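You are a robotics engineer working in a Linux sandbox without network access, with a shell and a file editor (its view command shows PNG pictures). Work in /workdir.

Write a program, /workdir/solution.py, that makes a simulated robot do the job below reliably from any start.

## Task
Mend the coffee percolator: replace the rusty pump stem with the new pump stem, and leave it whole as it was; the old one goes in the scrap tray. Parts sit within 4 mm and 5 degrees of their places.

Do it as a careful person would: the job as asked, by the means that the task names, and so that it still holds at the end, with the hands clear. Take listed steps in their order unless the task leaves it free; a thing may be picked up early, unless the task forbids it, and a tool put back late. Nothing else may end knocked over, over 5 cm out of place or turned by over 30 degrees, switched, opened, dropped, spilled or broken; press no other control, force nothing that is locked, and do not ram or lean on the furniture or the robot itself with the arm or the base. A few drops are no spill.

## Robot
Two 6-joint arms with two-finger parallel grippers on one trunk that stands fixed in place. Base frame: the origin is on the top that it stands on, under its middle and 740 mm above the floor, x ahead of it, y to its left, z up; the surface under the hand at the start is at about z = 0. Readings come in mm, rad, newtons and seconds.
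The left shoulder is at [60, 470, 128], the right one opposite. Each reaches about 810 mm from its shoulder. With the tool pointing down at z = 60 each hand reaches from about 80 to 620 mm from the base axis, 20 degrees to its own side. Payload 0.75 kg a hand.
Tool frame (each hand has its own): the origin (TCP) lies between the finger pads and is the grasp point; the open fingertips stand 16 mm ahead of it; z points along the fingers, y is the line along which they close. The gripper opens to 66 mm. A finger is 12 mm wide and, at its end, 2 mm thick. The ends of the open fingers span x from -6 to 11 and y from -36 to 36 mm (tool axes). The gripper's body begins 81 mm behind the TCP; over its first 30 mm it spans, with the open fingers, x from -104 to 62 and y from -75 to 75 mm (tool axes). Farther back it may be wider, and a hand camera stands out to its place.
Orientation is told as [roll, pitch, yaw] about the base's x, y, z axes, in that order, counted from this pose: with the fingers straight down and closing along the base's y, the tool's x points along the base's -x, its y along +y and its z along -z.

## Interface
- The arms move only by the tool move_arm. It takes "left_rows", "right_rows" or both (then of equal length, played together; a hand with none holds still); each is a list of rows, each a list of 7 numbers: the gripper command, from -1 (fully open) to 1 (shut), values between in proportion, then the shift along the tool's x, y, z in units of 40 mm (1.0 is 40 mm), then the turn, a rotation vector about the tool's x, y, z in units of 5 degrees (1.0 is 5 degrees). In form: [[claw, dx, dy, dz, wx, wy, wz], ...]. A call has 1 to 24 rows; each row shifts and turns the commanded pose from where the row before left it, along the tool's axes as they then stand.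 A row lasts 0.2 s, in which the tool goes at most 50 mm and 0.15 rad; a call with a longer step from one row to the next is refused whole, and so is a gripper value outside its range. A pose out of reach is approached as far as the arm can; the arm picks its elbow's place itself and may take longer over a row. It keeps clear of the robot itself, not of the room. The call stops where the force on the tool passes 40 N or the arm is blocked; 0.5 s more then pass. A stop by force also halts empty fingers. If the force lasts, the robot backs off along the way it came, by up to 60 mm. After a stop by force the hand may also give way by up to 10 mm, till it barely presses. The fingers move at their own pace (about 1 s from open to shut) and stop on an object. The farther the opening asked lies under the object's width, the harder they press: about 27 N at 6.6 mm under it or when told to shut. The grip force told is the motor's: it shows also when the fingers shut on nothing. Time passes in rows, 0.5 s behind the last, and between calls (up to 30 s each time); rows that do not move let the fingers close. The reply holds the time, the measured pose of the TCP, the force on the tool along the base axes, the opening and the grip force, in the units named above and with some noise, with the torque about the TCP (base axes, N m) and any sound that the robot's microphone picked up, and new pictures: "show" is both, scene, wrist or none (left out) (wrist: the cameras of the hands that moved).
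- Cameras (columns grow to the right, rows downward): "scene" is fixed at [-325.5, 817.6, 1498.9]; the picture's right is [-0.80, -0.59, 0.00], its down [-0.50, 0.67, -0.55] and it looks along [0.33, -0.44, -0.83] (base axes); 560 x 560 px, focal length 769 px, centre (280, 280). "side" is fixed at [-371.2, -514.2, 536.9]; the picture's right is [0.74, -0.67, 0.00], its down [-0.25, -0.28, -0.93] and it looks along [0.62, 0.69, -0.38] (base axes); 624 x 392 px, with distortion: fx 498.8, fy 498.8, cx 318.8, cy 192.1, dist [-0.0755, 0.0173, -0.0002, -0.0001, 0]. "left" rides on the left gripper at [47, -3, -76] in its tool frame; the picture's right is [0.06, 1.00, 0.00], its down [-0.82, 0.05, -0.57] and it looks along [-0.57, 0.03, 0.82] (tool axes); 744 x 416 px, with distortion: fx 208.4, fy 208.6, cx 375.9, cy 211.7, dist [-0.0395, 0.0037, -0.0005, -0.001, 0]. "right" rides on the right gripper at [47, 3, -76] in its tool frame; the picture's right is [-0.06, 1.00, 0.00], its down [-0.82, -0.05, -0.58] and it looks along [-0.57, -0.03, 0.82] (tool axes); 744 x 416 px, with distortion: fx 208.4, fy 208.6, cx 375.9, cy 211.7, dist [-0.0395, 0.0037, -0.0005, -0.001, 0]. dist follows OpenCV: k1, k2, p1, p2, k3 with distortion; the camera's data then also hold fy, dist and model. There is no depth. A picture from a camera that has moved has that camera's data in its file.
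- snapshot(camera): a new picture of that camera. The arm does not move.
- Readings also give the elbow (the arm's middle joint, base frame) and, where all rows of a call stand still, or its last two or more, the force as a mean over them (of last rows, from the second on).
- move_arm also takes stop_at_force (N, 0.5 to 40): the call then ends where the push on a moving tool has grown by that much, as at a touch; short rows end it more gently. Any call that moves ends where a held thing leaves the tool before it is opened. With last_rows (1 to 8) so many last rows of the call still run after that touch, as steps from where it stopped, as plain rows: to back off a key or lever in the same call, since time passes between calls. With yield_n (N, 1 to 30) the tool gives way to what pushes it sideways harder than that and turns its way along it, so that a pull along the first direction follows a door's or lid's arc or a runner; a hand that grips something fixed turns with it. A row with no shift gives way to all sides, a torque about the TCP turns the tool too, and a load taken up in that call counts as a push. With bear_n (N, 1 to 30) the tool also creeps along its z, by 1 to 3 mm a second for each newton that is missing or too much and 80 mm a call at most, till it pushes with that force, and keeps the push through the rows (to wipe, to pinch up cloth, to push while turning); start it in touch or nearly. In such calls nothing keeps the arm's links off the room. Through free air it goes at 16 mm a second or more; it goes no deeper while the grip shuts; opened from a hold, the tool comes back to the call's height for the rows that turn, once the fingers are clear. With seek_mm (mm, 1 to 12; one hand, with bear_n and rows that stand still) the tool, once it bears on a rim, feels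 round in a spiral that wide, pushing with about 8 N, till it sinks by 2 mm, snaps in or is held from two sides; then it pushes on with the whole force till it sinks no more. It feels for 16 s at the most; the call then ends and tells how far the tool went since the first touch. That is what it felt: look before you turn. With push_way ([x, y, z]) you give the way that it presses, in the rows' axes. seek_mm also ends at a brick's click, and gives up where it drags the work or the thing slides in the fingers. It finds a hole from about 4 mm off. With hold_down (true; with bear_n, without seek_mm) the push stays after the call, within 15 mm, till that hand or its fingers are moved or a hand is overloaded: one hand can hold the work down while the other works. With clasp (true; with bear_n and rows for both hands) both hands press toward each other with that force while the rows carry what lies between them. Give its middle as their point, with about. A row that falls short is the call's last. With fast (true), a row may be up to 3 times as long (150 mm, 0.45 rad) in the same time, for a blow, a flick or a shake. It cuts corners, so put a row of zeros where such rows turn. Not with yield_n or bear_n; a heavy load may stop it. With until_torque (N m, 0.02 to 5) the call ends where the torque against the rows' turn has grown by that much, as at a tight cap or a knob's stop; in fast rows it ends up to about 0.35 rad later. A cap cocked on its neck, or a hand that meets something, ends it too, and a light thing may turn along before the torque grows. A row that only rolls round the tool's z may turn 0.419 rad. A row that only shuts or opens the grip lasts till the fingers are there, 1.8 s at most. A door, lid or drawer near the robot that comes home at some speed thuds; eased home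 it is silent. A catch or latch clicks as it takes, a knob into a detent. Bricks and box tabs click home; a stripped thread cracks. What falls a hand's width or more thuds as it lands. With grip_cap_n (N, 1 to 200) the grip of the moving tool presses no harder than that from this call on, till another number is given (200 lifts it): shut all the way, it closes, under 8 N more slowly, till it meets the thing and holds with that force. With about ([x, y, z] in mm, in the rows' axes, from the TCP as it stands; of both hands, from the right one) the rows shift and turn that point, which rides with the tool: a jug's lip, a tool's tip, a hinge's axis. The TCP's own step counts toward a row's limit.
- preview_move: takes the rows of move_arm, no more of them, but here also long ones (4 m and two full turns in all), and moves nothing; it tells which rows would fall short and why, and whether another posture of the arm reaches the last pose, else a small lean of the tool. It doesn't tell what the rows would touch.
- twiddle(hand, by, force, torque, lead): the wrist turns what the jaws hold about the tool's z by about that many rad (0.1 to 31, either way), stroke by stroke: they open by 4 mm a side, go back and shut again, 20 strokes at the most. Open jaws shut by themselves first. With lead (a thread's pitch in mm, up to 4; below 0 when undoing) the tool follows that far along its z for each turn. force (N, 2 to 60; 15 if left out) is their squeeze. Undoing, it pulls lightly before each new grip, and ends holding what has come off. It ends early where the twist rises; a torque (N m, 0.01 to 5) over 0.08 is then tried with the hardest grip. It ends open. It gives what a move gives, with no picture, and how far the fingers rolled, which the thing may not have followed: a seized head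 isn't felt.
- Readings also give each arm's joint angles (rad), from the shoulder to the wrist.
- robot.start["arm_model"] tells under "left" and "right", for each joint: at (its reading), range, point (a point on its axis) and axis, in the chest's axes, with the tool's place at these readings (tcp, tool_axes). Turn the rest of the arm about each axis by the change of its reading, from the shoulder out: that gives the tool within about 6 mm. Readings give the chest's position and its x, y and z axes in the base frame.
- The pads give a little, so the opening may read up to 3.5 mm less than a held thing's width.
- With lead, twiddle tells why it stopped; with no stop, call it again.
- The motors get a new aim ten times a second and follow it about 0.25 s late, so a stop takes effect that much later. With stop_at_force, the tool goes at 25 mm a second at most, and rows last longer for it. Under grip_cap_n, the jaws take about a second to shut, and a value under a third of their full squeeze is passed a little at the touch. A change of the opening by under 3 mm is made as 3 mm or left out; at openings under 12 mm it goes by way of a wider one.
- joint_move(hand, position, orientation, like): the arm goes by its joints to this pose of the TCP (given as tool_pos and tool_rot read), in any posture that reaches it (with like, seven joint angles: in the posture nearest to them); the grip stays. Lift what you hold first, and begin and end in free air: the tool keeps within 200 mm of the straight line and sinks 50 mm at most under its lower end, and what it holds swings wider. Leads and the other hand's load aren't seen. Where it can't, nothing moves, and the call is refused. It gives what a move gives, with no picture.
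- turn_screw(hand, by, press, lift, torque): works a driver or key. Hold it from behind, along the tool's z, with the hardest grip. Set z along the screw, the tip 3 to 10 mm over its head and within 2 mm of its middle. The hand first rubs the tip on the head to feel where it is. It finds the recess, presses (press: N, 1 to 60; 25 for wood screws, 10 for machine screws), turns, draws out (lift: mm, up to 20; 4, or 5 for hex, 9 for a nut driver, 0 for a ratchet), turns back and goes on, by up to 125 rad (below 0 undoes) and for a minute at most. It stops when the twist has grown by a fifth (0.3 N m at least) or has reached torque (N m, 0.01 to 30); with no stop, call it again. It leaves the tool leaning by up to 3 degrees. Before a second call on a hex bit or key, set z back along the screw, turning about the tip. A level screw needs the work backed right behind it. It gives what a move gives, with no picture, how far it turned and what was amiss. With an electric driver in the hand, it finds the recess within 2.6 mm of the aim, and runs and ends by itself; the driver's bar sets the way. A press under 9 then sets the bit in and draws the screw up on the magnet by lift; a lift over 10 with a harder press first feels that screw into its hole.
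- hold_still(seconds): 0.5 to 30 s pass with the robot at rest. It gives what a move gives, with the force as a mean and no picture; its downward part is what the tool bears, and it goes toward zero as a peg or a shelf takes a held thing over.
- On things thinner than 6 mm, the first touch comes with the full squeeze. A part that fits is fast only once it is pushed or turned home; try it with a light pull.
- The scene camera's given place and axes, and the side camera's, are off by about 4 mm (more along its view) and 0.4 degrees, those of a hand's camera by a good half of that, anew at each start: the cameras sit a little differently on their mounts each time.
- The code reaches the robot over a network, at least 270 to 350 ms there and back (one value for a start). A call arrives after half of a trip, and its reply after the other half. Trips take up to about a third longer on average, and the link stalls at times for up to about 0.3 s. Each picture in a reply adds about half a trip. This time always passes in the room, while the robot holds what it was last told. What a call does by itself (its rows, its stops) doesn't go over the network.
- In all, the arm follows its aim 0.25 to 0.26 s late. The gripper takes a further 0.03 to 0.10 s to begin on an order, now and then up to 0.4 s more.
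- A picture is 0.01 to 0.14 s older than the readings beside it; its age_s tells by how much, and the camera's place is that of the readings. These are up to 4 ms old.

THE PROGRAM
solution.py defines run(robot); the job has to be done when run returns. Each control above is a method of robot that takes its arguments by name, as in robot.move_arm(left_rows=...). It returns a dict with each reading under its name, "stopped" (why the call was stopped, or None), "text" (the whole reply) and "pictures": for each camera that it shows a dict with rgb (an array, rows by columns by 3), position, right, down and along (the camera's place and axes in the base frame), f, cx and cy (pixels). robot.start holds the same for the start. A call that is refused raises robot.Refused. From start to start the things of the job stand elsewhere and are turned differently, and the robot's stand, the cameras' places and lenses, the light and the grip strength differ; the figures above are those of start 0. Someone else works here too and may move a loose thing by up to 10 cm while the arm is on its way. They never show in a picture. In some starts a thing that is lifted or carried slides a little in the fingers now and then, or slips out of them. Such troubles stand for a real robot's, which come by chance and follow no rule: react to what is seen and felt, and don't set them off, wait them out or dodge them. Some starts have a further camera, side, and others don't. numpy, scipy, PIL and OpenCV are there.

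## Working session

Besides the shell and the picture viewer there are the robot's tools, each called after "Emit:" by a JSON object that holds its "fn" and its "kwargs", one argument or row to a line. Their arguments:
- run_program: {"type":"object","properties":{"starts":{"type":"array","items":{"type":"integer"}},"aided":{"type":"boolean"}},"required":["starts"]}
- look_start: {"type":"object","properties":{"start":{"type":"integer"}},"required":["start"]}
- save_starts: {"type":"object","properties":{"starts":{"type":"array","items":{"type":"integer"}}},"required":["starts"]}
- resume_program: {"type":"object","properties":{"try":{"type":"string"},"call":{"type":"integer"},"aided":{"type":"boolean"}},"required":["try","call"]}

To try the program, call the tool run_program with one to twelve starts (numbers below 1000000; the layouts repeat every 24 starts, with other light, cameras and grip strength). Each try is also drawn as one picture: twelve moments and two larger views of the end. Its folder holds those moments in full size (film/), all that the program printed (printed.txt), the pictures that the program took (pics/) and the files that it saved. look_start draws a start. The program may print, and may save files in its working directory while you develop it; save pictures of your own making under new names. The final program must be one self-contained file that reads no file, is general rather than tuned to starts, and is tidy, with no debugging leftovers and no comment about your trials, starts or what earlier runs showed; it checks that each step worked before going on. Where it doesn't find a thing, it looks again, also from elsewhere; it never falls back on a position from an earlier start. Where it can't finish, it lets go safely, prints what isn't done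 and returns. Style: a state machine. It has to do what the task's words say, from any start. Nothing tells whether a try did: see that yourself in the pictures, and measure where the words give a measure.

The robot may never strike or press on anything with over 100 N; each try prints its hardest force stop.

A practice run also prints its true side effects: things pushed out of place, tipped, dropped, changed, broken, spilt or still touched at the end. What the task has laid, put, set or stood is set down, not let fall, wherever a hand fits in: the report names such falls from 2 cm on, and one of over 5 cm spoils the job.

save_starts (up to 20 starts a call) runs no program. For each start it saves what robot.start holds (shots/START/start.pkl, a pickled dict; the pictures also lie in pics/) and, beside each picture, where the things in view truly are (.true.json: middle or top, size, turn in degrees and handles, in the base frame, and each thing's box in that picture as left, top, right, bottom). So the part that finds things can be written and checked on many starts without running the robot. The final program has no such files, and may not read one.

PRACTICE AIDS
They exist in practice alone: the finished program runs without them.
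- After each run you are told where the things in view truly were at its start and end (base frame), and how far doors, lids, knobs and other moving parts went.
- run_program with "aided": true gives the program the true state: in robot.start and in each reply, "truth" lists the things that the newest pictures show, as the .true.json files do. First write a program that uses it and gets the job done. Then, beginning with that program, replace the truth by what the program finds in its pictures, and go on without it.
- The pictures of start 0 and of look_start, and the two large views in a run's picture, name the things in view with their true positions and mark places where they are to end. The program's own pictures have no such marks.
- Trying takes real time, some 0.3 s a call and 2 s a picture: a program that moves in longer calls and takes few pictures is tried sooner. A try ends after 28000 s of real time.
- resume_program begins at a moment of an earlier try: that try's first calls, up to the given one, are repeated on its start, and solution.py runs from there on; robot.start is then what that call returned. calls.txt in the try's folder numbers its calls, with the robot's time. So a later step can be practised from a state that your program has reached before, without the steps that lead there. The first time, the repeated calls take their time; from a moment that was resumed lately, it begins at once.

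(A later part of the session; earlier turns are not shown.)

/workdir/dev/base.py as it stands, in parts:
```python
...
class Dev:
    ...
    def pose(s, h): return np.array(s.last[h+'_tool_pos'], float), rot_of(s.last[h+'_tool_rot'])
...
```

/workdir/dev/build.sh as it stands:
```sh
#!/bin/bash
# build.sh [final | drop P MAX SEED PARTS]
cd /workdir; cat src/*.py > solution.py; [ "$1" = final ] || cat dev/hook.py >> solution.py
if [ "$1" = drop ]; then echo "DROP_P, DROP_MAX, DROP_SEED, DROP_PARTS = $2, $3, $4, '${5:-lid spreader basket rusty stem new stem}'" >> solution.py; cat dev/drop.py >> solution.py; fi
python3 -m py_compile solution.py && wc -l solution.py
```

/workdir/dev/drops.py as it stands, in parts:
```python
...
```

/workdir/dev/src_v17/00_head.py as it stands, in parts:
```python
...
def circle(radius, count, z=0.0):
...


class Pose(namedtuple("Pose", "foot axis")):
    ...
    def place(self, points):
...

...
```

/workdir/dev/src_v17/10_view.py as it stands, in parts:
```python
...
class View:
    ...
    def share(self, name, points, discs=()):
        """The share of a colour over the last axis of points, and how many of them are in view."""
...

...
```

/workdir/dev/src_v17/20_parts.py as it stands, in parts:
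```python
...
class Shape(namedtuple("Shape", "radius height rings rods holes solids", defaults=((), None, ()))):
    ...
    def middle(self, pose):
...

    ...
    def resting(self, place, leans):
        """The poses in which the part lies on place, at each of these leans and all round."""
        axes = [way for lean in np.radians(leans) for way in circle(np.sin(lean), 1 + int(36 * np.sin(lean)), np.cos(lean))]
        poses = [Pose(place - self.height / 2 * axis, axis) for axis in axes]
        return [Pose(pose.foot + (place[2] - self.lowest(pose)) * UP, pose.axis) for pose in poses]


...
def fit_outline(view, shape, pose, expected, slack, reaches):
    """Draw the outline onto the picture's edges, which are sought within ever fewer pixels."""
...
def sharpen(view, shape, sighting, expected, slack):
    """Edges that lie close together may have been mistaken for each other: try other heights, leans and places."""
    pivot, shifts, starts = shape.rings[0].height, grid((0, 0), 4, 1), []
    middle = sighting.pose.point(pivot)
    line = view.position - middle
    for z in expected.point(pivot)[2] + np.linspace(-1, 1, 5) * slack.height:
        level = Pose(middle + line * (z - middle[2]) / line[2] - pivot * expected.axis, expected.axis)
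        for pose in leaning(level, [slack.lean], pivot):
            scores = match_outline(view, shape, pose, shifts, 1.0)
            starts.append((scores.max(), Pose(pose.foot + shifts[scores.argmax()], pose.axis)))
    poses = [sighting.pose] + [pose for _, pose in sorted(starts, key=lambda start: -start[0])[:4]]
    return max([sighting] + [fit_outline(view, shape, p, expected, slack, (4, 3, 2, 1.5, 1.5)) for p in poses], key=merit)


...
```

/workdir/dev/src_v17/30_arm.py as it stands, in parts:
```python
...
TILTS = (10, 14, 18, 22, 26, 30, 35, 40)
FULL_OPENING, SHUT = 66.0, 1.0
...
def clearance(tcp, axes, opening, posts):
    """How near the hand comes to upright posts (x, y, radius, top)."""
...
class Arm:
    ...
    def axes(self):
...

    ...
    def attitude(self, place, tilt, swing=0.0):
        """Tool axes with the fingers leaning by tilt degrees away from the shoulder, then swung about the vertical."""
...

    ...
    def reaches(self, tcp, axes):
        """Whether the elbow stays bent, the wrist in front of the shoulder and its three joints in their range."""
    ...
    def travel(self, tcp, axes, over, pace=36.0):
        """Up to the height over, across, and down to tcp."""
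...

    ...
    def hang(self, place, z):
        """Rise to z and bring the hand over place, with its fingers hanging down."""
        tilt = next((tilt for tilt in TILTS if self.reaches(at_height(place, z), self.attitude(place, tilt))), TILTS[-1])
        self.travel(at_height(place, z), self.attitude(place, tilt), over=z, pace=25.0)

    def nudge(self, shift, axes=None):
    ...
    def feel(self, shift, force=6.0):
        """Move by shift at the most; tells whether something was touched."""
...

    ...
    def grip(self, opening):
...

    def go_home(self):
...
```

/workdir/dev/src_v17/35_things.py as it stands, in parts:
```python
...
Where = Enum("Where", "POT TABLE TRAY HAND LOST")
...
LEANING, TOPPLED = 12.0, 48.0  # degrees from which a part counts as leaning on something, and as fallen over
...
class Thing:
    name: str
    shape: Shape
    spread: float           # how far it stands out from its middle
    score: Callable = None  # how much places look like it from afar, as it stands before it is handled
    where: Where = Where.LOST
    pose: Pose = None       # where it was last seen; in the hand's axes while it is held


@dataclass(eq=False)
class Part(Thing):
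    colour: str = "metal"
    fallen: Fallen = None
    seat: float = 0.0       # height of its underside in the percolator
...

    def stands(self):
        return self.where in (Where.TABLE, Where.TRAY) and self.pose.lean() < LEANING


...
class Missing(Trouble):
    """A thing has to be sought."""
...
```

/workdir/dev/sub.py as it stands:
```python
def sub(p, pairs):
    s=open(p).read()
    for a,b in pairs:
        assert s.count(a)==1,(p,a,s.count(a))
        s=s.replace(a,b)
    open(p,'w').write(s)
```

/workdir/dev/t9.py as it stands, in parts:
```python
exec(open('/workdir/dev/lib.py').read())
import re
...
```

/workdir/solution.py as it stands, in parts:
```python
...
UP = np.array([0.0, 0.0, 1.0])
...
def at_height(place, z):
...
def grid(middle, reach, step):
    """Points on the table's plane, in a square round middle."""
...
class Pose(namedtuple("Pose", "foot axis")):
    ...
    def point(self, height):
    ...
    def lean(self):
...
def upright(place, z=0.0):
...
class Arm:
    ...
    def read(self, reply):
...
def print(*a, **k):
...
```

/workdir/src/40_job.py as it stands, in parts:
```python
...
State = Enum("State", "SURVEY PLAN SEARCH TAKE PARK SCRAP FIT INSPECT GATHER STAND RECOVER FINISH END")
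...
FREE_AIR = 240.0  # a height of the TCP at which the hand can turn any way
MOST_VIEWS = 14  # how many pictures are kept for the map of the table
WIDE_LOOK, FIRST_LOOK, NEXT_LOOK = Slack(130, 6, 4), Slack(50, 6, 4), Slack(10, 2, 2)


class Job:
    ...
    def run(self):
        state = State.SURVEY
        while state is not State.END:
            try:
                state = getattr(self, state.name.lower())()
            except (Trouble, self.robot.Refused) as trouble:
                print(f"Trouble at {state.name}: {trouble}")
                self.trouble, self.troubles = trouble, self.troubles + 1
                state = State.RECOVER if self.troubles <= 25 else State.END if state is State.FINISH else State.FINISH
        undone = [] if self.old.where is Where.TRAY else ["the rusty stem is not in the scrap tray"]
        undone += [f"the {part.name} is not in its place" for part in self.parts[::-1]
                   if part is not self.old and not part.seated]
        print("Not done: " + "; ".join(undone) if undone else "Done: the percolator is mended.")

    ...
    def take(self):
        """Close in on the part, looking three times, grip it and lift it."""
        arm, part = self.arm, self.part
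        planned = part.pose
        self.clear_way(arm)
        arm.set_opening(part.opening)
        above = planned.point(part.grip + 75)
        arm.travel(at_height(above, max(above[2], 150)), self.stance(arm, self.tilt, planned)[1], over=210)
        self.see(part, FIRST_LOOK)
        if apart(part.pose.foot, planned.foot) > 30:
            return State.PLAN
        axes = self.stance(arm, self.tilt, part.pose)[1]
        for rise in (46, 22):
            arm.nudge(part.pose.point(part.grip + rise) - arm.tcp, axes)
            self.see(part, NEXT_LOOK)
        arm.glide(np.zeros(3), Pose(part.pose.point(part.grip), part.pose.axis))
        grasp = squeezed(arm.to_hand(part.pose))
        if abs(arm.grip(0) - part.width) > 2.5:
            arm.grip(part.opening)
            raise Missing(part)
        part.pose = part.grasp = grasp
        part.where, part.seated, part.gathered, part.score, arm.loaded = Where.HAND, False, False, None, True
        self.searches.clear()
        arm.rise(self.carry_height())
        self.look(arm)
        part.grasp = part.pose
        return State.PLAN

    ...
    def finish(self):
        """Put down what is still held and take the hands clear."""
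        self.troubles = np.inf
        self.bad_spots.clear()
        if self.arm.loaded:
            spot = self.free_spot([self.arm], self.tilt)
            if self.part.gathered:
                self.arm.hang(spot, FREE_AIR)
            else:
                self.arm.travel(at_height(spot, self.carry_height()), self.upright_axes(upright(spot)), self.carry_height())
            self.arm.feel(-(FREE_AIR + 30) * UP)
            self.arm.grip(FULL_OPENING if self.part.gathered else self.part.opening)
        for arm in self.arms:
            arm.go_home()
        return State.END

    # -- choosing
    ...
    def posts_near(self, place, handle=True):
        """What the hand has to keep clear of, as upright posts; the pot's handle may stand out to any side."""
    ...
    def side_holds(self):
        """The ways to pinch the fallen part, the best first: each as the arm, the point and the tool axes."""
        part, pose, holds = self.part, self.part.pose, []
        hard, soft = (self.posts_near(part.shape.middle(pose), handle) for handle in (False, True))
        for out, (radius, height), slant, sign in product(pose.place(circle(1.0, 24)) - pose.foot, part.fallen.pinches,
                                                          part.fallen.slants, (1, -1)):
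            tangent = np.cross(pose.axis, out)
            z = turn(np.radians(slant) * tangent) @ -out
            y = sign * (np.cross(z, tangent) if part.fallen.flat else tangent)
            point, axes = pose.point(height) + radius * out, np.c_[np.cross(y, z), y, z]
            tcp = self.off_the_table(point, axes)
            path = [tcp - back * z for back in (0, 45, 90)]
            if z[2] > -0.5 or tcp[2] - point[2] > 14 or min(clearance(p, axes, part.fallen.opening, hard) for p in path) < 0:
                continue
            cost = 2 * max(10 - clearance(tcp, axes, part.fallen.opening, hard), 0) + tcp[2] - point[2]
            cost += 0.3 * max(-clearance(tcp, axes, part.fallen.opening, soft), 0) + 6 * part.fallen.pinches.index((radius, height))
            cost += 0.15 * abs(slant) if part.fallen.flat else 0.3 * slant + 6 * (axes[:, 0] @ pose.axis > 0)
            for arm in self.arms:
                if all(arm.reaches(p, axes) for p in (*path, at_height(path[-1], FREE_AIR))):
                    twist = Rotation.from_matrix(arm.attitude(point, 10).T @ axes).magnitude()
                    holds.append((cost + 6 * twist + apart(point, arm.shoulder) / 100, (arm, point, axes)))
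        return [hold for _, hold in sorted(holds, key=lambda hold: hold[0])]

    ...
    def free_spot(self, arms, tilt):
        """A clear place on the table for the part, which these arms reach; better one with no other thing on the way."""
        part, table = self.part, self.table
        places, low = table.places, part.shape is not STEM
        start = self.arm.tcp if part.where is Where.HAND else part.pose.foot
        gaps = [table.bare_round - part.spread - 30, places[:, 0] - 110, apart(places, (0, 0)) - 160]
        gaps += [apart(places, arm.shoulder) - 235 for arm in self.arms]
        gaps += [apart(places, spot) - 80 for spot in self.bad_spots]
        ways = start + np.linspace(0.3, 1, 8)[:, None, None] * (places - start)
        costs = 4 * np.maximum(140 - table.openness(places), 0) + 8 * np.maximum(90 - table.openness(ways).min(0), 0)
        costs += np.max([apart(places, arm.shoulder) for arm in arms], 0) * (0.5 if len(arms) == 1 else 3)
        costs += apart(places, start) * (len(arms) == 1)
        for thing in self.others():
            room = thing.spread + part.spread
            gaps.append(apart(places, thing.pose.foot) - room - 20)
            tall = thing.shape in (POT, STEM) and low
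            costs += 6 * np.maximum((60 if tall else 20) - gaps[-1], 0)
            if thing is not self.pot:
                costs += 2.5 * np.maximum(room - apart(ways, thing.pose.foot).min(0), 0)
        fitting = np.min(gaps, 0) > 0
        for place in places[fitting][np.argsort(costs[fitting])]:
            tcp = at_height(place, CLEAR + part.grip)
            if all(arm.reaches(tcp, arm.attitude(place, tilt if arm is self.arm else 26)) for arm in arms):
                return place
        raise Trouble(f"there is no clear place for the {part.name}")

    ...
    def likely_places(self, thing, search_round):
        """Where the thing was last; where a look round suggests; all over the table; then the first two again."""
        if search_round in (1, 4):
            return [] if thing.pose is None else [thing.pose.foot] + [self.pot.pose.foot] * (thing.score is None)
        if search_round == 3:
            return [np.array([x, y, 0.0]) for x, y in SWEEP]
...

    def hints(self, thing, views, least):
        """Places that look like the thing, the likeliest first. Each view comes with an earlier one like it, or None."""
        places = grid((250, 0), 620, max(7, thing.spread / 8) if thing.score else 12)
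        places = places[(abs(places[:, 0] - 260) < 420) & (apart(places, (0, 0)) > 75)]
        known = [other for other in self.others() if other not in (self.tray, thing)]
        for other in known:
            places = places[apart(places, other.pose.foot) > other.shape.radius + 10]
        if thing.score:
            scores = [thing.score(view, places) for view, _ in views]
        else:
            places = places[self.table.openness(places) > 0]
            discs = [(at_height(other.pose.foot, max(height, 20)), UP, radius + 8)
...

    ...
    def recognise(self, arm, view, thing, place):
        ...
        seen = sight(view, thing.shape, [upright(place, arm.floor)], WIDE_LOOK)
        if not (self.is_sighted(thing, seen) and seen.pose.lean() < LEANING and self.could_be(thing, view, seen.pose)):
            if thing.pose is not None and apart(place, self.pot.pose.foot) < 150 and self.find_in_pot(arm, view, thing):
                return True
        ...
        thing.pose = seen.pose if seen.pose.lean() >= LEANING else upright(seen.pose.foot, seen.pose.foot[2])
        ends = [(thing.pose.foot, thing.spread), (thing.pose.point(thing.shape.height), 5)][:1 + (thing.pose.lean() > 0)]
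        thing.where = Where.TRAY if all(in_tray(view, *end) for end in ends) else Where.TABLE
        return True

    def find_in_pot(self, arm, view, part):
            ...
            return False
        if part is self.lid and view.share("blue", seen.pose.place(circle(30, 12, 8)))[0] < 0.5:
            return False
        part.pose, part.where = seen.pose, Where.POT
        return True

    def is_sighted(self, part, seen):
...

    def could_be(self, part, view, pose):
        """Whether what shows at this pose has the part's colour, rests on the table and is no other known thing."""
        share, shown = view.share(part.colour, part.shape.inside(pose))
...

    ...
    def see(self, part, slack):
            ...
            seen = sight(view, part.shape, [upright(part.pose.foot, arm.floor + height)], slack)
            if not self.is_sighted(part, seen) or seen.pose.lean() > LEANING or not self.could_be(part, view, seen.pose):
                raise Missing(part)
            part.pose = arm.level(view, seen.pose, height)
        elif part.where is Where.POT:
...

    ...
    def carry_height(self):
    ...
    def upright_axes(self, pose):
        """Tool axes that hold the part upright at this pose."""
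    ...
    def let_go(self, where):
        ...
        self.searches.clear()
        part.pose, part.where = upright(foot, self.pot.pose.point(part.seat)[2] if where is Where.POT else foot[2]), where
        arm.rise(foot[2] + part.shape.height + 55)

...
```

```bash
cd /workdir; cat > /tmp/e.py <<'EOF'
import sys; sys.path.insert(0,'/workdir/dev')
from sub import sub
sub('/workdir/src/40_job.py', [
('''        if part is self.lid and view.share("blue", seen.pose.place(circle(30, 12, 8)))[0] < 0.5:
            return False
''','''        if part is self.lid and view.share(part.colour, seen.pose.place(circle(30, 12, 8)))[0] < 0.4:
            return False  # the open pot's rim has nearly the lid's outline
'''),
])
EOF
python3 /tmp/e.py; dev/build.sh drop 0.45 3 5 "lid spreader basket"
```

```text
1605 solution.py
```

Emit:
{"fn": "run_program", "kwargs": {
  "starts": [82,85,86],
  "aided": true
}}

```text
start 82: the program ran to its end; ended at 243 s after 101 calls; force stops 0; side effects: none; picture: runs/022_start82/film.png
truly, at the start (base frame, mm): percolator pot middle [190.0, 54.0, 63.0], turned -106.0 degrees; pump stem middle [339.0, -138.0, 59.0], turned 131.0 degrees; percolator lid middle [192.0, 62.0, 143.0], turned -106.0 degrees; perc scrap top [288.0, 339.0, 4.0], turned -74.0 degrees; scrap tray middle [288.0, 339.0, 15.0], turned -74.0 degrees; leaflet middle [557.0, 192.0, 133.0], turned -96.0 degrees
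truly, at the end (base frame, mm): percolator pot middle [190.0, 55.0, 63.0], turned -106.0 degrees; pump stem middle [339.0, -138.0, 59.0], turned 131.0 degrees; coffee spreader middle [192.0, 63.0, 108.0], turned -106.0 degrees; percolator lid middle [-19.0, 312.0, 24.0], turned -132.0 degrees; rusty pump stem middle [192.0, 63.0, 63.0], turned -106.0 degrees; perc scrap top [288.0, 339.0, 4.0], turned -74.0 degrees; scrap tray middle [288.0, 339.0, 15.0], turned -74.0 degrees; leaflet middle [557.0, 192.0, 133.0], turned -96.0 degrees
Trouble at PARK: dropped on purpose
Not done: the rusty stem is not in the scrap tray; the new stem is not in its place; the basket is not in its place; the spreader is not in its place; the lid is not in its place

start 85: the program ran to its end; ended at 629 s after 312 calls; force stops 0; side effects: none; picture: runs/022_start85/film.png
truly, at the start (base frame, mm): percolator pot middle [127.0, 192.0, 63.0], turned -114.0 degrees; pump stem middle [272.0, 157.0, 59.0], turned -152.0 degrees; percolator lid middle [130.0, 199.0, 143.0], turned -114.0 degrees; perc scrap top [357.0, 306.0, 4.0], turned -68.0 degrees; scrap tray middle [357.0, 306.0, 15.0], turned -68.0 degrees; leaflet middle [604.0, 89.0, 133.0], turned -97.0 degrees
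truly, at the end (base frame, mm): percolator pot middle [127.0, 192.0, 63.0], turned -114.0 degrees; pump stem middle [130.0, 199.0, 63.0], turned 169.0 degrees; percolator lid middle [130.0, 200.0, 143.0], turned -164.0 degrees; rusty pump stem middle [362.0, 300.0, 63.0], turned -69.0 degrees; perc scrap top [357.0, 306.0, 4.0], turned -68.0 degrees; scrap tray middle [357.0, 306.0, 15.0], turned -68.0 degrees
Trouble at PARK: dropped on purpose
Trouble at PARK: dropped on purpose
Trouble at PARK: dropped on purpose
Trouble at TAKE: the lid is not where it was
Done: the percolator is mended.

start 86: the program ran to its end; ended at 578 s after 335 calls; force stops 0; side effects: none; picture: runs/022_start86/film.png
truly, at the start (base frame, mm): percolator pot middle [364.0, -76.0, 63.0], turned -100.0 degrees; pump stem middle [159.0, -134.0, 59.0], turned 50.0 degrees; percolator lid middle [365.0, -68.0, 143.0], turned -100.0 degrees; perc scrap top [353.0, 164.0, 4.0], turned -83.0 degrees; scrap tray middle [353.0, 164.0, 15.0], turned -83.0 degrees; leaflet middle [616.0, -69.0, 133.0], turned -91.0 degrees
truly, at the end (base frame, mm): percolator pot middle [364.0, -76.0, 63.0], turned -100.0 degrees; pump stem middle [366.0, -67.0, 63.0], turned 35.0 degrees; coffee basket middle [366.0, -67.0, 80.0], turned -95.0 degrees; percolator lid middle [365.0, -67.0, 143.0], turned -100.0 degrees; rusty pump stem middle [360.0, 158.0, 63.0], turned -55.0 degrees; perc scrap top [353.0, 164.0, 4.0], turned -83.0 degrees; scrap tray middle [353.0, 164.0, 15.0], turned -83.0 degrees
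Trouble at FIT: dropped on purpose
Trouble at FIT: dropped on purpose
Trouble at FIT: the basket did not find the stem
Trouble at FIT: dropped on purpose
Trouble at FIT: the lid rests on something
Done: the percolator is mended.
```

```bash
cd /workdir; python3 dev/drops.py 022; sed -n "35,200p" runs/022_start82/log.txt | grep -v '^  c\|TRUE' | sed -e 's/ \+/ /g' -e 's/ rot \[.*//' | cut -c1-150 | head -70
```

```text
82 lid        [130.6 214.7 198. ] rest ([-19, 312, 24], 139) pot [190, 55] n 28 FI
85 lid        [203.2  73.3 197.9] rest ([358, -165, 25], 0) pot [127, 192] n 6 PA
85 spreader   [248.  402.6 178. ] rest ([210, 347, 8], 0) pot [127, 192] n 14 PA
85 basket     [242.1  -8.  194.4] rest ([172, 83, 20], 0) pot [127, 192] n 5 SC
86 basket     [268.8  -6.5 192.1] rest ([193, -24, 20], 0) pot [363, -77] n 4 FI
86 basket     [360.4 -72.4 208.3] rest ([341, -63, 145], 6) pot [363, -77] n 4 FI
86 spreader   [ 382.5 -165.6  182.2] rest ([396, -229, 8], 0) pot [363, -77] n 4 FI
>> PARK lid left tilt 10 spot [120. 240. 0.]
DROP lid row 4 tcp [130.6 214.7 198. ] [('percopot', [190, 55, 63], 0), ('pumpstem', [339, -138, 59], 0), ('coffespre', [192, 63, 108], 0), ('percolid
Trouble at PARK: dropped on purpose
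>> RECOVER lid left tilt 10 spot [120. 240. 0.]
>> SEARCH lid left tilt 10 spot [120. 240. 0.]
 #010 pic16 LID r130 g1 sup 0.38 n 53 h 0 foot [263.6 294.1 -4. ] d [133.6 77.3 -2.3] lean [ 2.3 -4.5]
 #011 pic16 LID_FALLEN r48 g87 sup 0.50 n 70 h 0 foot [184.5 153.4 37. ] d [ 54.6 -63.4 46.7] lean [-33.1 34.2]
>> SEARCH lid left tilt 10 spot [120. 240. 0.]
>> SEARCH lid left tilt 10 spot [120. 240. 0.]
 #012 pic17 LID r130 g1 sup 0.76 n 107 h 0 foot [212.3 24.5 11.2] d [ 19.9 -36.3 12.9] lean [ 3.2 12.3]
 #013 pic17 POT r20 g1 sup 0.82 n 165 h 0 foot [191.5 60.2 -4.6] d [-0.9 -0.5 -2.8] lean [-0. -0.]
 #014 pic17 LID r36 g100 sup 0.99 n 138 h 0 foot [191.9 58.7 109.8] d [ 0.4 -1.5 -3.7] lean [-0.2 -0.2]
 #015 pic17 LID_FALLEN r48 g87 sup 1.00 n 110 h 0 foot [197.7 41.6 49.5] d [ 5.3 -19.2 59.2] lean [-13.9 43.5]
>> SEARCH lid left tilt 10 spot [120. 240. 0.]
>> SEARCH lid left tilt 10 spot [120. 240. 0.]
 #016 pic22 LID r130 g1 sup 0.43 n 60 h 0 foot [534.5 358.3 2.6] d [44.5 34.3 4.4] lean [0.9 8. ]
 #017 pic22 LID_FALLEN r48 g87 sup 0.76 n 52 h 0 foot [524.9 330.5 30.8] d [34.9 6.5 40.6] lean [18.4 28.5]
>> SEARCH lid left tilt 10 spot [120. 240. 0.]
 #018 pic23 LID r130 g1 sup 0.59 n 83 h 0 foot [556.7 210. 0.5] d [90.7 6. 2.3] lean [4.4 5.1]
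 #019 pic23 LID_FALLEN r48 g87 sup 0.69 n 76 h 0 foot [520.3 219.4 36.3] d [54.3 15.4 46. ] lean [-37.4 1.4]
>> SEARCH lid left tilt 10 spot [120. 240. 0.]
 #020 pic24 LID r130 g1 sup 0.65 n 69 h 0 foot [654.5 287.2 -1.8] d [ 80.5 -108.8 0. ] lean [11.9 6.4]
 #021 pic24 LID_FALLEN r48 g87 sup 0.65 n 44 h 0 foot [559. 351.4 18.2] d [-15. -44.6 28. ] lean [ 26.7 -16.2]
>> SEARCH lid left tilt 10 spot [120. 240. 0.]
 #022 pic25 LID r130 g1 sup 0.49 n 69 h 0 foot [541.8 95.6 3.4] d [ 75.8 119.6 3.4] lean [-2.9 -1.9]
 #023 pic25 LID_FALLEN r48 g87 sup 0.54 n 37 h 0 foot [473.3 32.7 27.4] d [ 7.3 56.7 35.4] lean [29.9 -5.9]
>> SEARCH lid left tilt 10 spot [120. 240. 0.]
 #024 pic26 LID r130 g1 sup 0.52 n 73 h 0 foot [517.8 61. 4.2] d [ 63.8 -35. 6. ] lean [-3.9 1.4]
 #025 pic26 LID_FALLEN r48 g87 sup 0.61 n 86 h 0 foot [498. 74.1 23.6] d [ 44. -21.9 33.4] lean [-26. -29.1]
>> SEARCH lid left tilt 10 spot [120. 240. 0.]
 #026 pic27 LID r130 g1 sup 0.56 n 68 h 0 foot [491.4 34.8 -4.5] d [ 37.4 -109.2 -2.7] lean [5.9 8.4]
 #027 pic27 LID_FALLEN r48 g87 sup 0.60 n 41 h 0 foot [475.5 78.9 40.1] d [ 21.5 -65.1 49.8] lean [32.6 33.6]
>> SEARCH lid left tilt 10 spot [120. 240. 0.]
 #028 pic28 LID r130 g1 sup 0.35 n 38 h 0 foot [114.3 -18.5 0.4] d [-55.7 111.5 0.4] lean [4.6 2.4]
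 #029 pic28 LID_FALLEN r48 g87 sup 0.15 n 16 h 0 foot [192.9 -77.4 29.4] d [22.9 52.6 37.4] lean [-29.5 -18.4]
>> SEARCH lid left tilt 10 spot [120. 240. 0.]
 #030 pic29 LID r130 g1 sup 0.66 n 93 h 0 foot [186.9 66.9 -1.3] d [ 16.9 -63.1 0.4] lean [ 2.5 -1.7]
 #031 pic29 POT r20 g1 sup 0.78 n 156 h 0 foot [189.5 59.3 -4.6] d [-2. -0.9 -2.8] lean [-0. 0.]
 #032 pic29 LID r36 g100 sup 0.98 n 137 h 0 foot [190.3 56.8 109.2] d [ 0.8 -2.5 -4.2] lean [-0.3 0.6]
 #033 pic29 LID_FALLEN r48 g87 sup 0.72 n 79 h 0 foot [187.4 67.1 15.7] d [ 17.4 -62.9 25.4] lean [-14.7 36.9]
>> SEARCH lid left tilt 10 spot [120. 240. 0.]
 #034 pic30 LID r130 g1 sup 0.39 n 50 h 0 foot [494.8 33.1 -4.4] d [124.8 33.1 -2.6] lean [ 3. -4.1]
 #035 pic30 LID_FALLEN r48 g87 sup 0.74 n 103 h 0 foot [436.8 39.6 36. ] d [66.8 39.6 45.7] lean [-51.7 7.5]
>> SEARCH lid left tilt 10 spot [120. 240. 0.]
 #036 pic31 LID r130 g1 sup 0.20 n 26 h 0 foot [ 384.3 -135.1 -0.2] d [14.3 94.9 -0.2] lean [0. 0.3]
 #037 pic31 LID_FALLEN r48 g87 sup 0.26 n 36 h 0 foot [ 363.8 -169.2 41.4] d [-6.2 60.8 49.4] lean [-14.1 -34.2]
>> SEARCH lid left tilt 10 spot [120. 240. 0.]
 #038 pic32 LID r130 g1 sup 0.47 n 42 h 0 foot [317.9 324.5 -1.7] d [-52.1 94.5 0.1] lean [-0.3 0. ]
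 #039 pic32 LID_FALLEN r48 g87 sup 0.37 n 25 h 0 foot [315.9 254.1 31.3] d [-54.1 24.1 41. ] lean [ 9.1 -47.6]
>> SEARCH lid left tilt 10 spot [120. 240. 0.]
 #040 pic33 LID r130 g1 sup 0.15 n 13 h 0 foot [ 272.3 -531. 0.2] d [-97.7 -71. 0.2] lean [-0. -0.2]
 #041 pic33 LID_FALLEN r48 g87 sup 0.15 n 10 h 0 foot [ 354.8 -515.6 28.8] d [-15.2 -55.6 36.8] lean [26.7 19.9]
>> SEARCH lid left tilt 10 spot [120. 240. 0.]
 #042 pic34 LID r130 g1 sup 0.47 n 53 h 0 foot [304.8 346.5 5.5] d [ -65.2 -113.5 7.3] lean [-1.1 5.8]
 #043 pic34 LID_FALLEN r48 g87 sup 0.47 n 32 h 0 foot [360.7 394.6 30.1] d [ -9.3 -65.4 39.9] lean [47. 13.4]
>> SEARCH lid left tilt 10 spot [120. 240. 0.]
 #044 pic35 LID r130 g1 sup 0.19 n 27 h 0 foot [-64.3 -85.2 -0.6] d [-74.3 134.8 -0.6] lean [-1.2 -1.7]
 #045 pic35 LID_FALLEN r48 g87 sup 0.15 n 10 h 0 foot [ -41. -233.5 28.5] d [-51. -13.5 36.5] lean [10.6 32.5]
>> SEARCH lid left tilt 10 spot [120. 240. 0.]
 #046 pic36 LID r130 g1 sup 0.43 n 50 h 0 foot [-19.4 299.8 -6.2] d [-29.4 79.8 -4.4] lean [-6.4 -0.1]
 #047 pic36 LID_FALLEN r48 g87 sup 0.35 n 38 h 0 foot [-10.3 289.3 24.6] d [-20.3 69.3 34.4] lean [-12.3 -21.5]
>> SEARCH lid left tilt 10 spot [120. 240. 0.]
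 #048 pic37 LID r130 g1 sup 0.39 n 54 h 0 foot [261.8 295.9 -0.5] d [131.9 79.1 1.3] lean [ 3.2 -1.2]
 #049 pic37 LID_FALLEN r48 g87 sup 0.44 n 62 h 0 foot [154.9 131.1 37.9] d [ 25. -85.7 47.7] lean [-33.6 33.7]
>> SEARCH lid left tilt 10 spot [120. 240. 0.]
 #050 pic38 LID r130 g1 sup 0.78 n 109 h 0 foot [213. 24.7 11. ] d [ 23.5 -34.5 12.8] lean [ 2.9 12. ]
 #051 pic38 POT r20 g1 sup 0.81 n 162 h 0 foot [191.5 60.2 -4.8] d [ 2. 0.9 -3. ] lean [-0. -0.]
 #052 pic38 LID r36 g100 sup 0.99 n 138 h 0 foot [191.9 58.7 109.5] d [ 0.5 -1.5 -3.7] lean [-0.2 -0.2]
 #053 pic38 LID_FALLEN r48 g87 sup 1.00 n 110 h 0 foot [198. 41.7 49.6] d [ 8.6 -17.5 59.3] lean [-14.8 43.4]
>> SEARCH lid left tilt 10 spot [120. 240. 0.]
```

```bash
cd /workdir; dev/build.sh final; awk 'length>120 {print FILENAME": "FNR": "length}' src/*.py; python3 - <<'EOF'
import ast,collections
src=open('/workdir/solution.py').read(); t=ast.parse(src)
names=collections.Counter(); attrs=collections.Counter()
for n in ast.walk(t):
    if isinstance(n,ast.Name) and isinstance(n.ctx,ast.Load): names[n.id]+=1
    if isinstance(n,ast.Attribute) and isinstance(n.ctx,ast.Load): attrs[n.attr]+=1
for n in ast.walk(t):
    if isinstance(n,(ast.FunctionDef,ast.ClassDef)) and not names[n.name] and not attrs[n.name]: print('unused def',n.name)
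    if isinstance(n,(ast.Import,ast.ImportFrom)):
        for a in n.names:
            if not names[a.asname or a.name]: print('unused import',a.name)
    if isinstance(n,ast.Attribute) and isinstance(n.ctx,ast.Store) and not attrs[n.attr]: print('unused attr',n.attr)
for n in t.body:
    if isinstance(n,ast.Assign):
        for x in ast.walk(n.targets[0]):
            if isinstance(x,ast.Name) and not names[x.id]: print('unused const',x.id)
for f in ast.walk(t):
    if isinstance(f,ast.FunctionDef):
        st={x.id for x in ast.walk(f) if isinstance(x,ast.Name) and isinstance(x.ctx,ast.Store)}|{a.arg for a in f.args.args}
        ld={x.id for x in ast.walk(f) if isinstance(x,ast.Name) and isinstance(x.ctx,ast.Load)}
        u=st-ld-{'_','self'}
        if u: print(f.name,'unused local',u)
EOF
```

```text
1520 solution.py
src/20_parts.py: 52: 124
src/20_parts.py: 173: 122
src/30_arm.py: 231: 121
src/40_job.py: 292: 124
src/40_job.py: 366: 125
src/40_job.py: 369: 132
src/40_job.py: 399: 121
src/40_job.py: 446: 121
src/40_job.py: 501: 121
src/40_job.py: 590: 121
src/40_job.py: 647: 122
unused def survey
unused def plan
unused def take
unused def park
unused def scrap
unused def fit
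unused def inspect
unused def gather
unused def stand
unused def recover
unused def finish
```

```bash
cd /workdir; cat > /tmp/e.py <<'EOF'
import sys; sys.path.insert(0,'/workdir/dev')
from sub import sub
sub('/workdir/src/20_parts.py', [
('''        axes = [way for lean in np.radians(leans) for way in circle(np.sin(lean), 1 + int(36 * np.sin(lean)), np.cos(lean))]
''','''        axes = [way for lean in np.radians(leans)
                for way in circle(np.sin(lean), 1 + int(36 * np.sin(lean)), np.cos(lean))]
'''),
('''    return max([sighting] + [fit_outline(view, shape, p, expected, slack, (4, 3, 2, 1.5, 1.5)) for p in poses], key=merit)
''','''    fits = [fit_outline(view, shape, pose, expected, slack, (4, 3, 2, 1.5, 1.5)) for pose in poses]
    return max([sighting] + fits, key=merit)
'''),
])
sub('/workdir/src/30_arm.py', [
('''        tilt = next((tilt for tilt in TILTS if self.reaches(at_height(place, z), self.attitude(place, tilt))), TILTS[-1])
        self.travel(at_height(place, z), self.attitude(place, tilt), over=z, pace=25.0)
''','''        tcp = at_height(place, z)
        tilt = next((tilt for tilt in TILTS if self.reaches(tcp, self.attitude(place, tilt))), TILTS[-1])
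        self.travel(tcp, self.attitude(place, tilt), over=z, pace=25.0)
'''),
])
sub('/workdir/src/40_job.py', [
('''        part.where, part.seated, part.gathered, part.score, arm.loaded = Where.HAND, False, False, None, True
''','''        part.where, part.seated, part.gathered, arm.loaded = Where.HAND, False, False, True
'''),
('''        self.troubles = np.inf
        self.bad_spots.clear()
        if self.arm.loaded:
            spot = self.free_spot([self.arm], self.tilt)
            if self.part.gathered:
                self.arm.hang(spot, FREE_AIR)
            else:
                self.arm.travel(at_height(spot, self.carry_height()), self.upright_axes(upright(spot)), self.carry_height())
            self.arm.feel(-(FREE_AIR + 30) * UP)
            self.arm.grip(FULL_OPENING if self.part.gathered else self.part.opening)
        for arm in self.arms:
            arm.go_home()
        return State.END
''','''        arm, part = self.arm, self.part
        self.bad_spots.clear()
        if arm.loaded:
            spot, height = self.free_spot([arm], self.tilt), self.carry_height()
            if part.gathered:
                arm.hang(spot, FREE_AIR)
            else:
                arm.travel(at_height(spot, height), self.upright_axes(upright(spot)), height)
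            arm.feel(-(FREE_AIR + 30) * UP)
            arm.grip(FULL_OPENING if part.gathered else part.opening)
        for arm in self.arms:
            arm.go_home()
        return State.END
'''),
('''                state = State.RECOVER if self.troubles <= 25 else State.END if state is State.FINISH else State.FINISH
''','''                if state is State.FINISH:
                    state = State.END
                else:
                    state = State.RECOVER if self.troubles <= MOST_TROUBLES else State.FINISH
'''),
('''MOST_VIEWS = 14  # how many pictures are kept for the map of the table
''','''MOST_VIEWS = 14  # how many pictures are kept for the map of the table
MOST_TROUBLES = 25  # after so many failed steps the job is given up
'''),
('''            if z[2] > -0.5 or tcp[2] - point[2] > 14 or min(clearance(p, axes, part.fallen.opening, hard) for p in path) < 0:
                continue
            cost = 2 * max(10 - clearance(tcp, axes, part.fallen.opening, hard), 0) + tcp[2] - point[2]
            cost += 0.3 * max(-clearance(tcp, axes, part.fallen.opening, soft), 0) + 6 * part.fallen.pinches.index((radius, height))
            cost += 0.15 * abs(slant) if part.fallen.flat else 0.3 * slant + 6 * (axes[:, 0] @ pose.axis > 0)
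''','''            gap = partial(clearance, axes=axes, opening=fallen.opening)
            if z[2] > -0.5 or tcp[2] - point[2] > 14 or min(gap(p, posts=hard) for p in path) < 0:
                continue
            cost = 2 * max(10 - gap(tcp, posts=hard), 0) + 0.3 * max(-gap(tcp, posts=soft), 0)
            cost += tcp[2] - point[2] + 6 * fallen.pinches.index((radius, height))
            cost += 0.15 * abs(slant) if fallen.flat else 0.3 * slant + 6 * (axes[:, 0] @ pose.axis > 0)
'''),
('''        part, pose, holds = self.part, self.part.pose, []
        hard, soft = (self.posts_near(part.shape.middle(pose), handle) for handle in (False, True))
        for out, (radius, height), slant, sign in product(pose.place(circle(1.0, 24)) - pose.foot, part.fallen.pinches,
                                                          part.fallen.slants, (1, -1)):
''','''        pose, fallen, holds = self.part.pose, self.part.fallen, []
        hard, soft = (self.posts_near(self.part.shape.middle(pose), handle) for handle in (False, True))
        all_round = pose.place(circle(1.0, 24)) - pose.foot
        for out, (radius, height), slant, sign in product(all_round, fallen.pinches, fallen.slants, (1, -1)):
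'''),
('''            y = sign * (np.cross(z, tangent) if part.fallen.flat else tangent)
''','''            y = sign * (np.cross(z, tangent) if fallen.flat else tangent)
'''),
('''        """A clear place on the table for the part, which these arms reach; better one with no other thing on the way."""
''','''        """A clear place on the table for the part, which these arms reach; better one with nothing on the way."""
'''),
('''        """Places that look like the thing, the likeliest first. Each view comes with an earlier one like it, or None."""
        places = grid((250, 0), 620, max(7, thing.spread / 8) if thing.score else 12)
''','''        """Places that look like the thing, the likeliest first. Each view comes with an earlier one, or None."""
        places = grid((250, 0), 620, 12 if thing.handled() else max(7, thing.spread / 8))
'''),
('''        if thing.score:
            scores = [thing.score(view, places) for view, _ in views]
        else:
''','''        if not thing.handled():
            scores = [thing.score(view, places) for view, _ in views]
        else:
'''),
('''[self.pot.pose.foot] * (thing.score is None)''','''[self.pot.pose.foot] * thing.handled()'''),
('''        ends = [(thing.pose.foot, thing.spread), (thing.pose.point(thing.shape.height), 5)][:1 + (thing.pose.lean() > 0)]
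''','''        ends = [(thing.pose.foot, thing.spread)]
        if thing.pose.lean() > 0:
            ends.append((thing.pose.point(thing.shape.height), 5))
'''),
('''            if not self.is_sighted(part, seen) or seen.pose.lean() > LEANING or not self.could_be(part, view, seen.pose):
                raise Missing(part)
''','''            if not self.is_standing(part, view, seen):
                raise Missing(part)
'''),
('''        if not (self.is_sighted(thing, seen) and seen.pose.lean() < LEANING and self.could_be(thing, view, seen.pose)):
''','''        if not self.is_standing(thing, view, seen):
'''),
('''    def could_be(self, part, view, pose):
''','''    def is_standing(self, part, view, seen):
        return self.is_sighted(part, seen) and seen.pose.lean() < LEANING and self.could_be(part, view, seen.pose)

    def could_be(self, part, view, pose):
'''),
('''        part.pose, part.where = upright(foot, self.pot.pose.point(part.seat)[2] if where is Where.POT else foot[2]), where
''','''        level = self.pot.pose.point(part.seat)[2] if where is Where.POT else foot[2]
        part.pose, part.where = upright(foot, level), where
'''),
])
sub('/workdir/src/35_things.py', [
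('''    pose: Pose = None       # where it was last seen; in the hand's axes while it is held

''','''    pose: Pose = None       # where it was last seen; in the hand's axes while it is held

    def handled(self):
        """Whether it may lie any way up, so that its first looks tell nothing."""
        return False

'''),
('''    def stands(self):
''','''    def handled(self):
        return self.score is None or self.grasp is not None

    def stands(self):
'''),
])
EOF
python3 /tmp/e.py; dev/build.sh final; awk 'length>120 {print FILENAME": "FNR": "length}' src/*.py; grep -n "\.score\|handled\|\.grasp is" solution.py
```

```text
1541 solution.py
801:    score: Callable = None  # how much places look like it from afar, as it stands before it is handled
805:    def handled(self):
824:    def handled(self):
825:        return self.score is None or self.grasp is not None
1179:        """The cost, arm and tilt with which the part is best handled at all these poses."""
1308:            return [] if thing.pose is None else [thing.pose.foot] + [self.pot.pose.foot] * thing.handled()
1317:        places = grid((250, 0), 620, 12 if thing.handled() else max(7, thing.spread / 8))
1322:        if not thing.handled():
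1323:            scores = [thing.score(view, places) for view, _ in views]
1363:            if thing.grasp is None:
```

```bash
cd /workdir; cat > /tmp/e.py <<'EOF'
import sys; sys.path.insert(0,'/workdir/dev')
from sub import sub
sub('/workdir/src/35_things.py', [
('''    def handled(self):
        """Whether it may lie any way up, so that its first looks tell nothing."""
        return False
''','''    def laid_out(self):
        """Whether it stands as it was laid out on the table, so that its score can find it."""
        return self.score is not None
'''),
('''    def handled(self):
        return self.score is None or self.grasp is not None
''','''    def laid_out(self):
        return self.score is not None and self.grasp is None
'''),
('''  # how much places look like it from afar, as it stands before it is handled''','''  # how much places look like it from afar'''),
])
sub('/workdir/src/40_job.py', [
('''            return [] if thing.pose is None else [thing.pose.foot] + [self.pot.pose.foot] * thing.handled()
''','''            last = [] if thing.pose is None else [thing.pose.foot]
            return last if thing.laid_out() else last + [self.pot.pose.foot]
'''),
('''12 if thing.handled() else max(7, thing.spread / 8))''','''max(7, thing.spread / 8) if thing.laid_out() else 12)'''),
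('''        if not thing.handled():
''','''        if thing.laid_out():
'''),
])
EOF
python3 /tmp/e.py; dev/build.sh final; sed -n 885,1010p solution.py
```

```text
1542 solution.py
        self.robot = robot
        self.arms = [Arm(robot, "left"), Arm(robot, "right")]
        self.pot = Thing("pot", POT, 108, pot_score)
        self.tray = Thing("scrap tray", None, 110, tray_score)
        self.lid = Part("lid", LID, 55, where=Where.POT, colour="blue", fallen=FALLEN_LID,
                        seat=118, mouth=125, grip=39, width=27.9, opening=56, seated=True)
        self.spreader = Part("spreader", SPREADER, 45, where=Where.POT, fallen=FALLEN_SPREADER,
                             seat=100, mouth=122, grip=21.5, width=18.6, opening=38)
        self.basket = Part("basket", BASKET, 44, where=Where.POT, fallen=FALLEN_BASKET,
                           seat=60, mouth=122, grip=40, width=16.3, opening=34)
        self.old = Part("rusty stem", STEM, 25, where=Where.POT, colour="rust", fallen=FALLEN_STEM,
                        seat=4, grip=98, width=8.1, opening=32)
        self.new = Part("new stem", STEM, 25, stem_score, fallen=FALLEN_STEM,
                        seat=4, mouth=30, grip=98, width=8.1, opening=38)
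        self.parts = [self.lid, self.spreader, self.basket, self.old, self.new]
        self.views, self.first_round, self.table, self.tray_walls, self.bad_spots = [], [], None, [], []
        self.searches = defaultdict(Search)
        self.arm, self.tilt = self.arms[0], TILTS[0]
        self.part = self.sought = self.spot = self.trouble = None
        self.troubles = 0

    def run(self):
        state = State.SURVEY
        while state is not State.END:
            try:
                state = getattr(self, state.name.lower())()
            except (Trouble, self.robot.Refused) as trouble:
                print(f"Trouble at {state.name}: {trouble}")
                self.trouble, self.troubles = trouble, self.troubles + 1
                if state is State.FINISH:
                    state = State.END
                else:
                    state = State.RECOVER if self.troubles <= MOST_TROUBLES else State.FINISH
        undone = [] if self.old.where is Where.TRAY else ["the rusty stem is not in the scrap tray"]
        undone += [f"the {part.name} is not in its place" for part in self.parts[::-1]
                   if part is not self.old and not part.seated]
        print("Not done: " + "; ".join(undone) if undone else "Done: the percolator is mended.")

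    # -- the states

    def survey(self):
        """Look round with the arms where they start and with the arms out of the way."""
        self.views = [arm.look() for arm in self.arms]
        self.views += [View(self.robot.start["pictures"][name]) for name in self.room_cameras()]
        self.first_round = self.look_round()
        self.views += self.first_round
        return State.PLAN

    def plan(self):
        """Choose the next part, the hand for it and where it goes."""
        part = self.part = self.next_part()
        if part is None:
            return State.FINISH
        self.sought = next((t for t in (self.pot, self.tray, self.new, part) if t.where is Where.LOST), None)
        if self.sought:
            return State.SEARCH
        if self.table is None:
            self.table, self.views = Table(self.views, (self.pot, self.tray, self.new)), []
        held = part.where is Where.HAND
        if held and part.gathered:
            return State.STAND
        if part.where in (Where.TABLE, Where.TRAY) and not part.stands():
            if part.pose.lean() > TOPPLED or self.best_hand(self.all_hands(), [part.pose])[0] > 100:
                return State.GATHER
        hands = [(self.arm, self.tilt)] if held else self.all_hands()
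        source = [] if held else [part.pose]
        if part is self.old:
            goal, then = upright(self.tray.pose.foot, TRAY_FLOOR), State.SCRAP
        elif self.old.where is Where.TRAY and not (held and part.failures % 3 == 2):
            goal, then = upright(self.pot.pose.foot, part.seat), State.FIT
        else:
            goal, then = None, State.PARK
        if goal is not None:
            easiest = self.best_hand(self.all_hands(), [goal])[0]
            if easiest == np.inf:
                print(f"No hand reaches the place of the {part.name}.")
                return State.FINISH
            cost, arm, tilt = self.best_hand(hands, source + [goal])
            if cost == np.inf or not held and tilt > max(26, easiest + 6):
                self.spot, then = self.free_spot(self.arms, self.tilt if held else 26), State.PARK
                cost, arm, tilt = self.best_hand(hands, source + [upright(self.spot)])
        else:
            cost, arm, tilt = self.best_hand(hands, source)
            self.spot = self.free_spot([arm], tilt)
        if cost == np.inf:
            raise Trouble(f"no hand reaches the {part.name}")
        self.arm, self.tilt = arm, tilt
        return then if held else State.TAKE

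    def search(self):
        """Look for a thing at the next of its likely places, from close by."""
        thing = self.sought
        search = self.searches[thing]
        while not search.leads:
            if search.rounds == 5:
                print(f"The {thing.name} is nowhere that a hand could take it from.")
                return State.FINISH
            search.rounds += 1
            search.leads = self.likely_places(thing, search.rounds)
        place, *search.leads = search.leads
        search.tried += (place,)
        arm = self.view_place(place, loaded_first=search.rounds == 1)
        if arm:
            view = self.look(arm)
            if self.table is None:
                self.views = self.views[:MOST_VIEWS] + [view]
            if not self.recognise(arm, view, thing, place):
                hints = self.hints(thing, [(view, None)], 0.4)
                hints = [p for p in hints if apart(search.tried, p).min() > 45 and apart(place, p) < 260]
                search.leads = hints[:len(search.tried) < 8 * search.rounds] + search.leads
        return State.PLAN

    def take(self):
        """Close in on the part, looking three times, grip it and lift it."""
        arm, part = self.arm, self.part
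        planned = part.pose
        self.clear_way(arm)
        arm.set_opening(part.opening)
        above = planned.point(part.grip + 75)
        arm.travel(at_height(above, max(above[2], 150)), self.stance(arm, self.tilt, planned)[1], over=210)
        self.see(part, FIRST_LOOK)
        if apart(part.pose.foot, planned.foot) > 30:
            return State.PLAN
        axes = self.stance(arm, self.tilt, part.pose)[1]
        for rise in (46, 22):
            arm.nudge(part.pose.point(part.grip + rise) - arm.tcp, axes)
```

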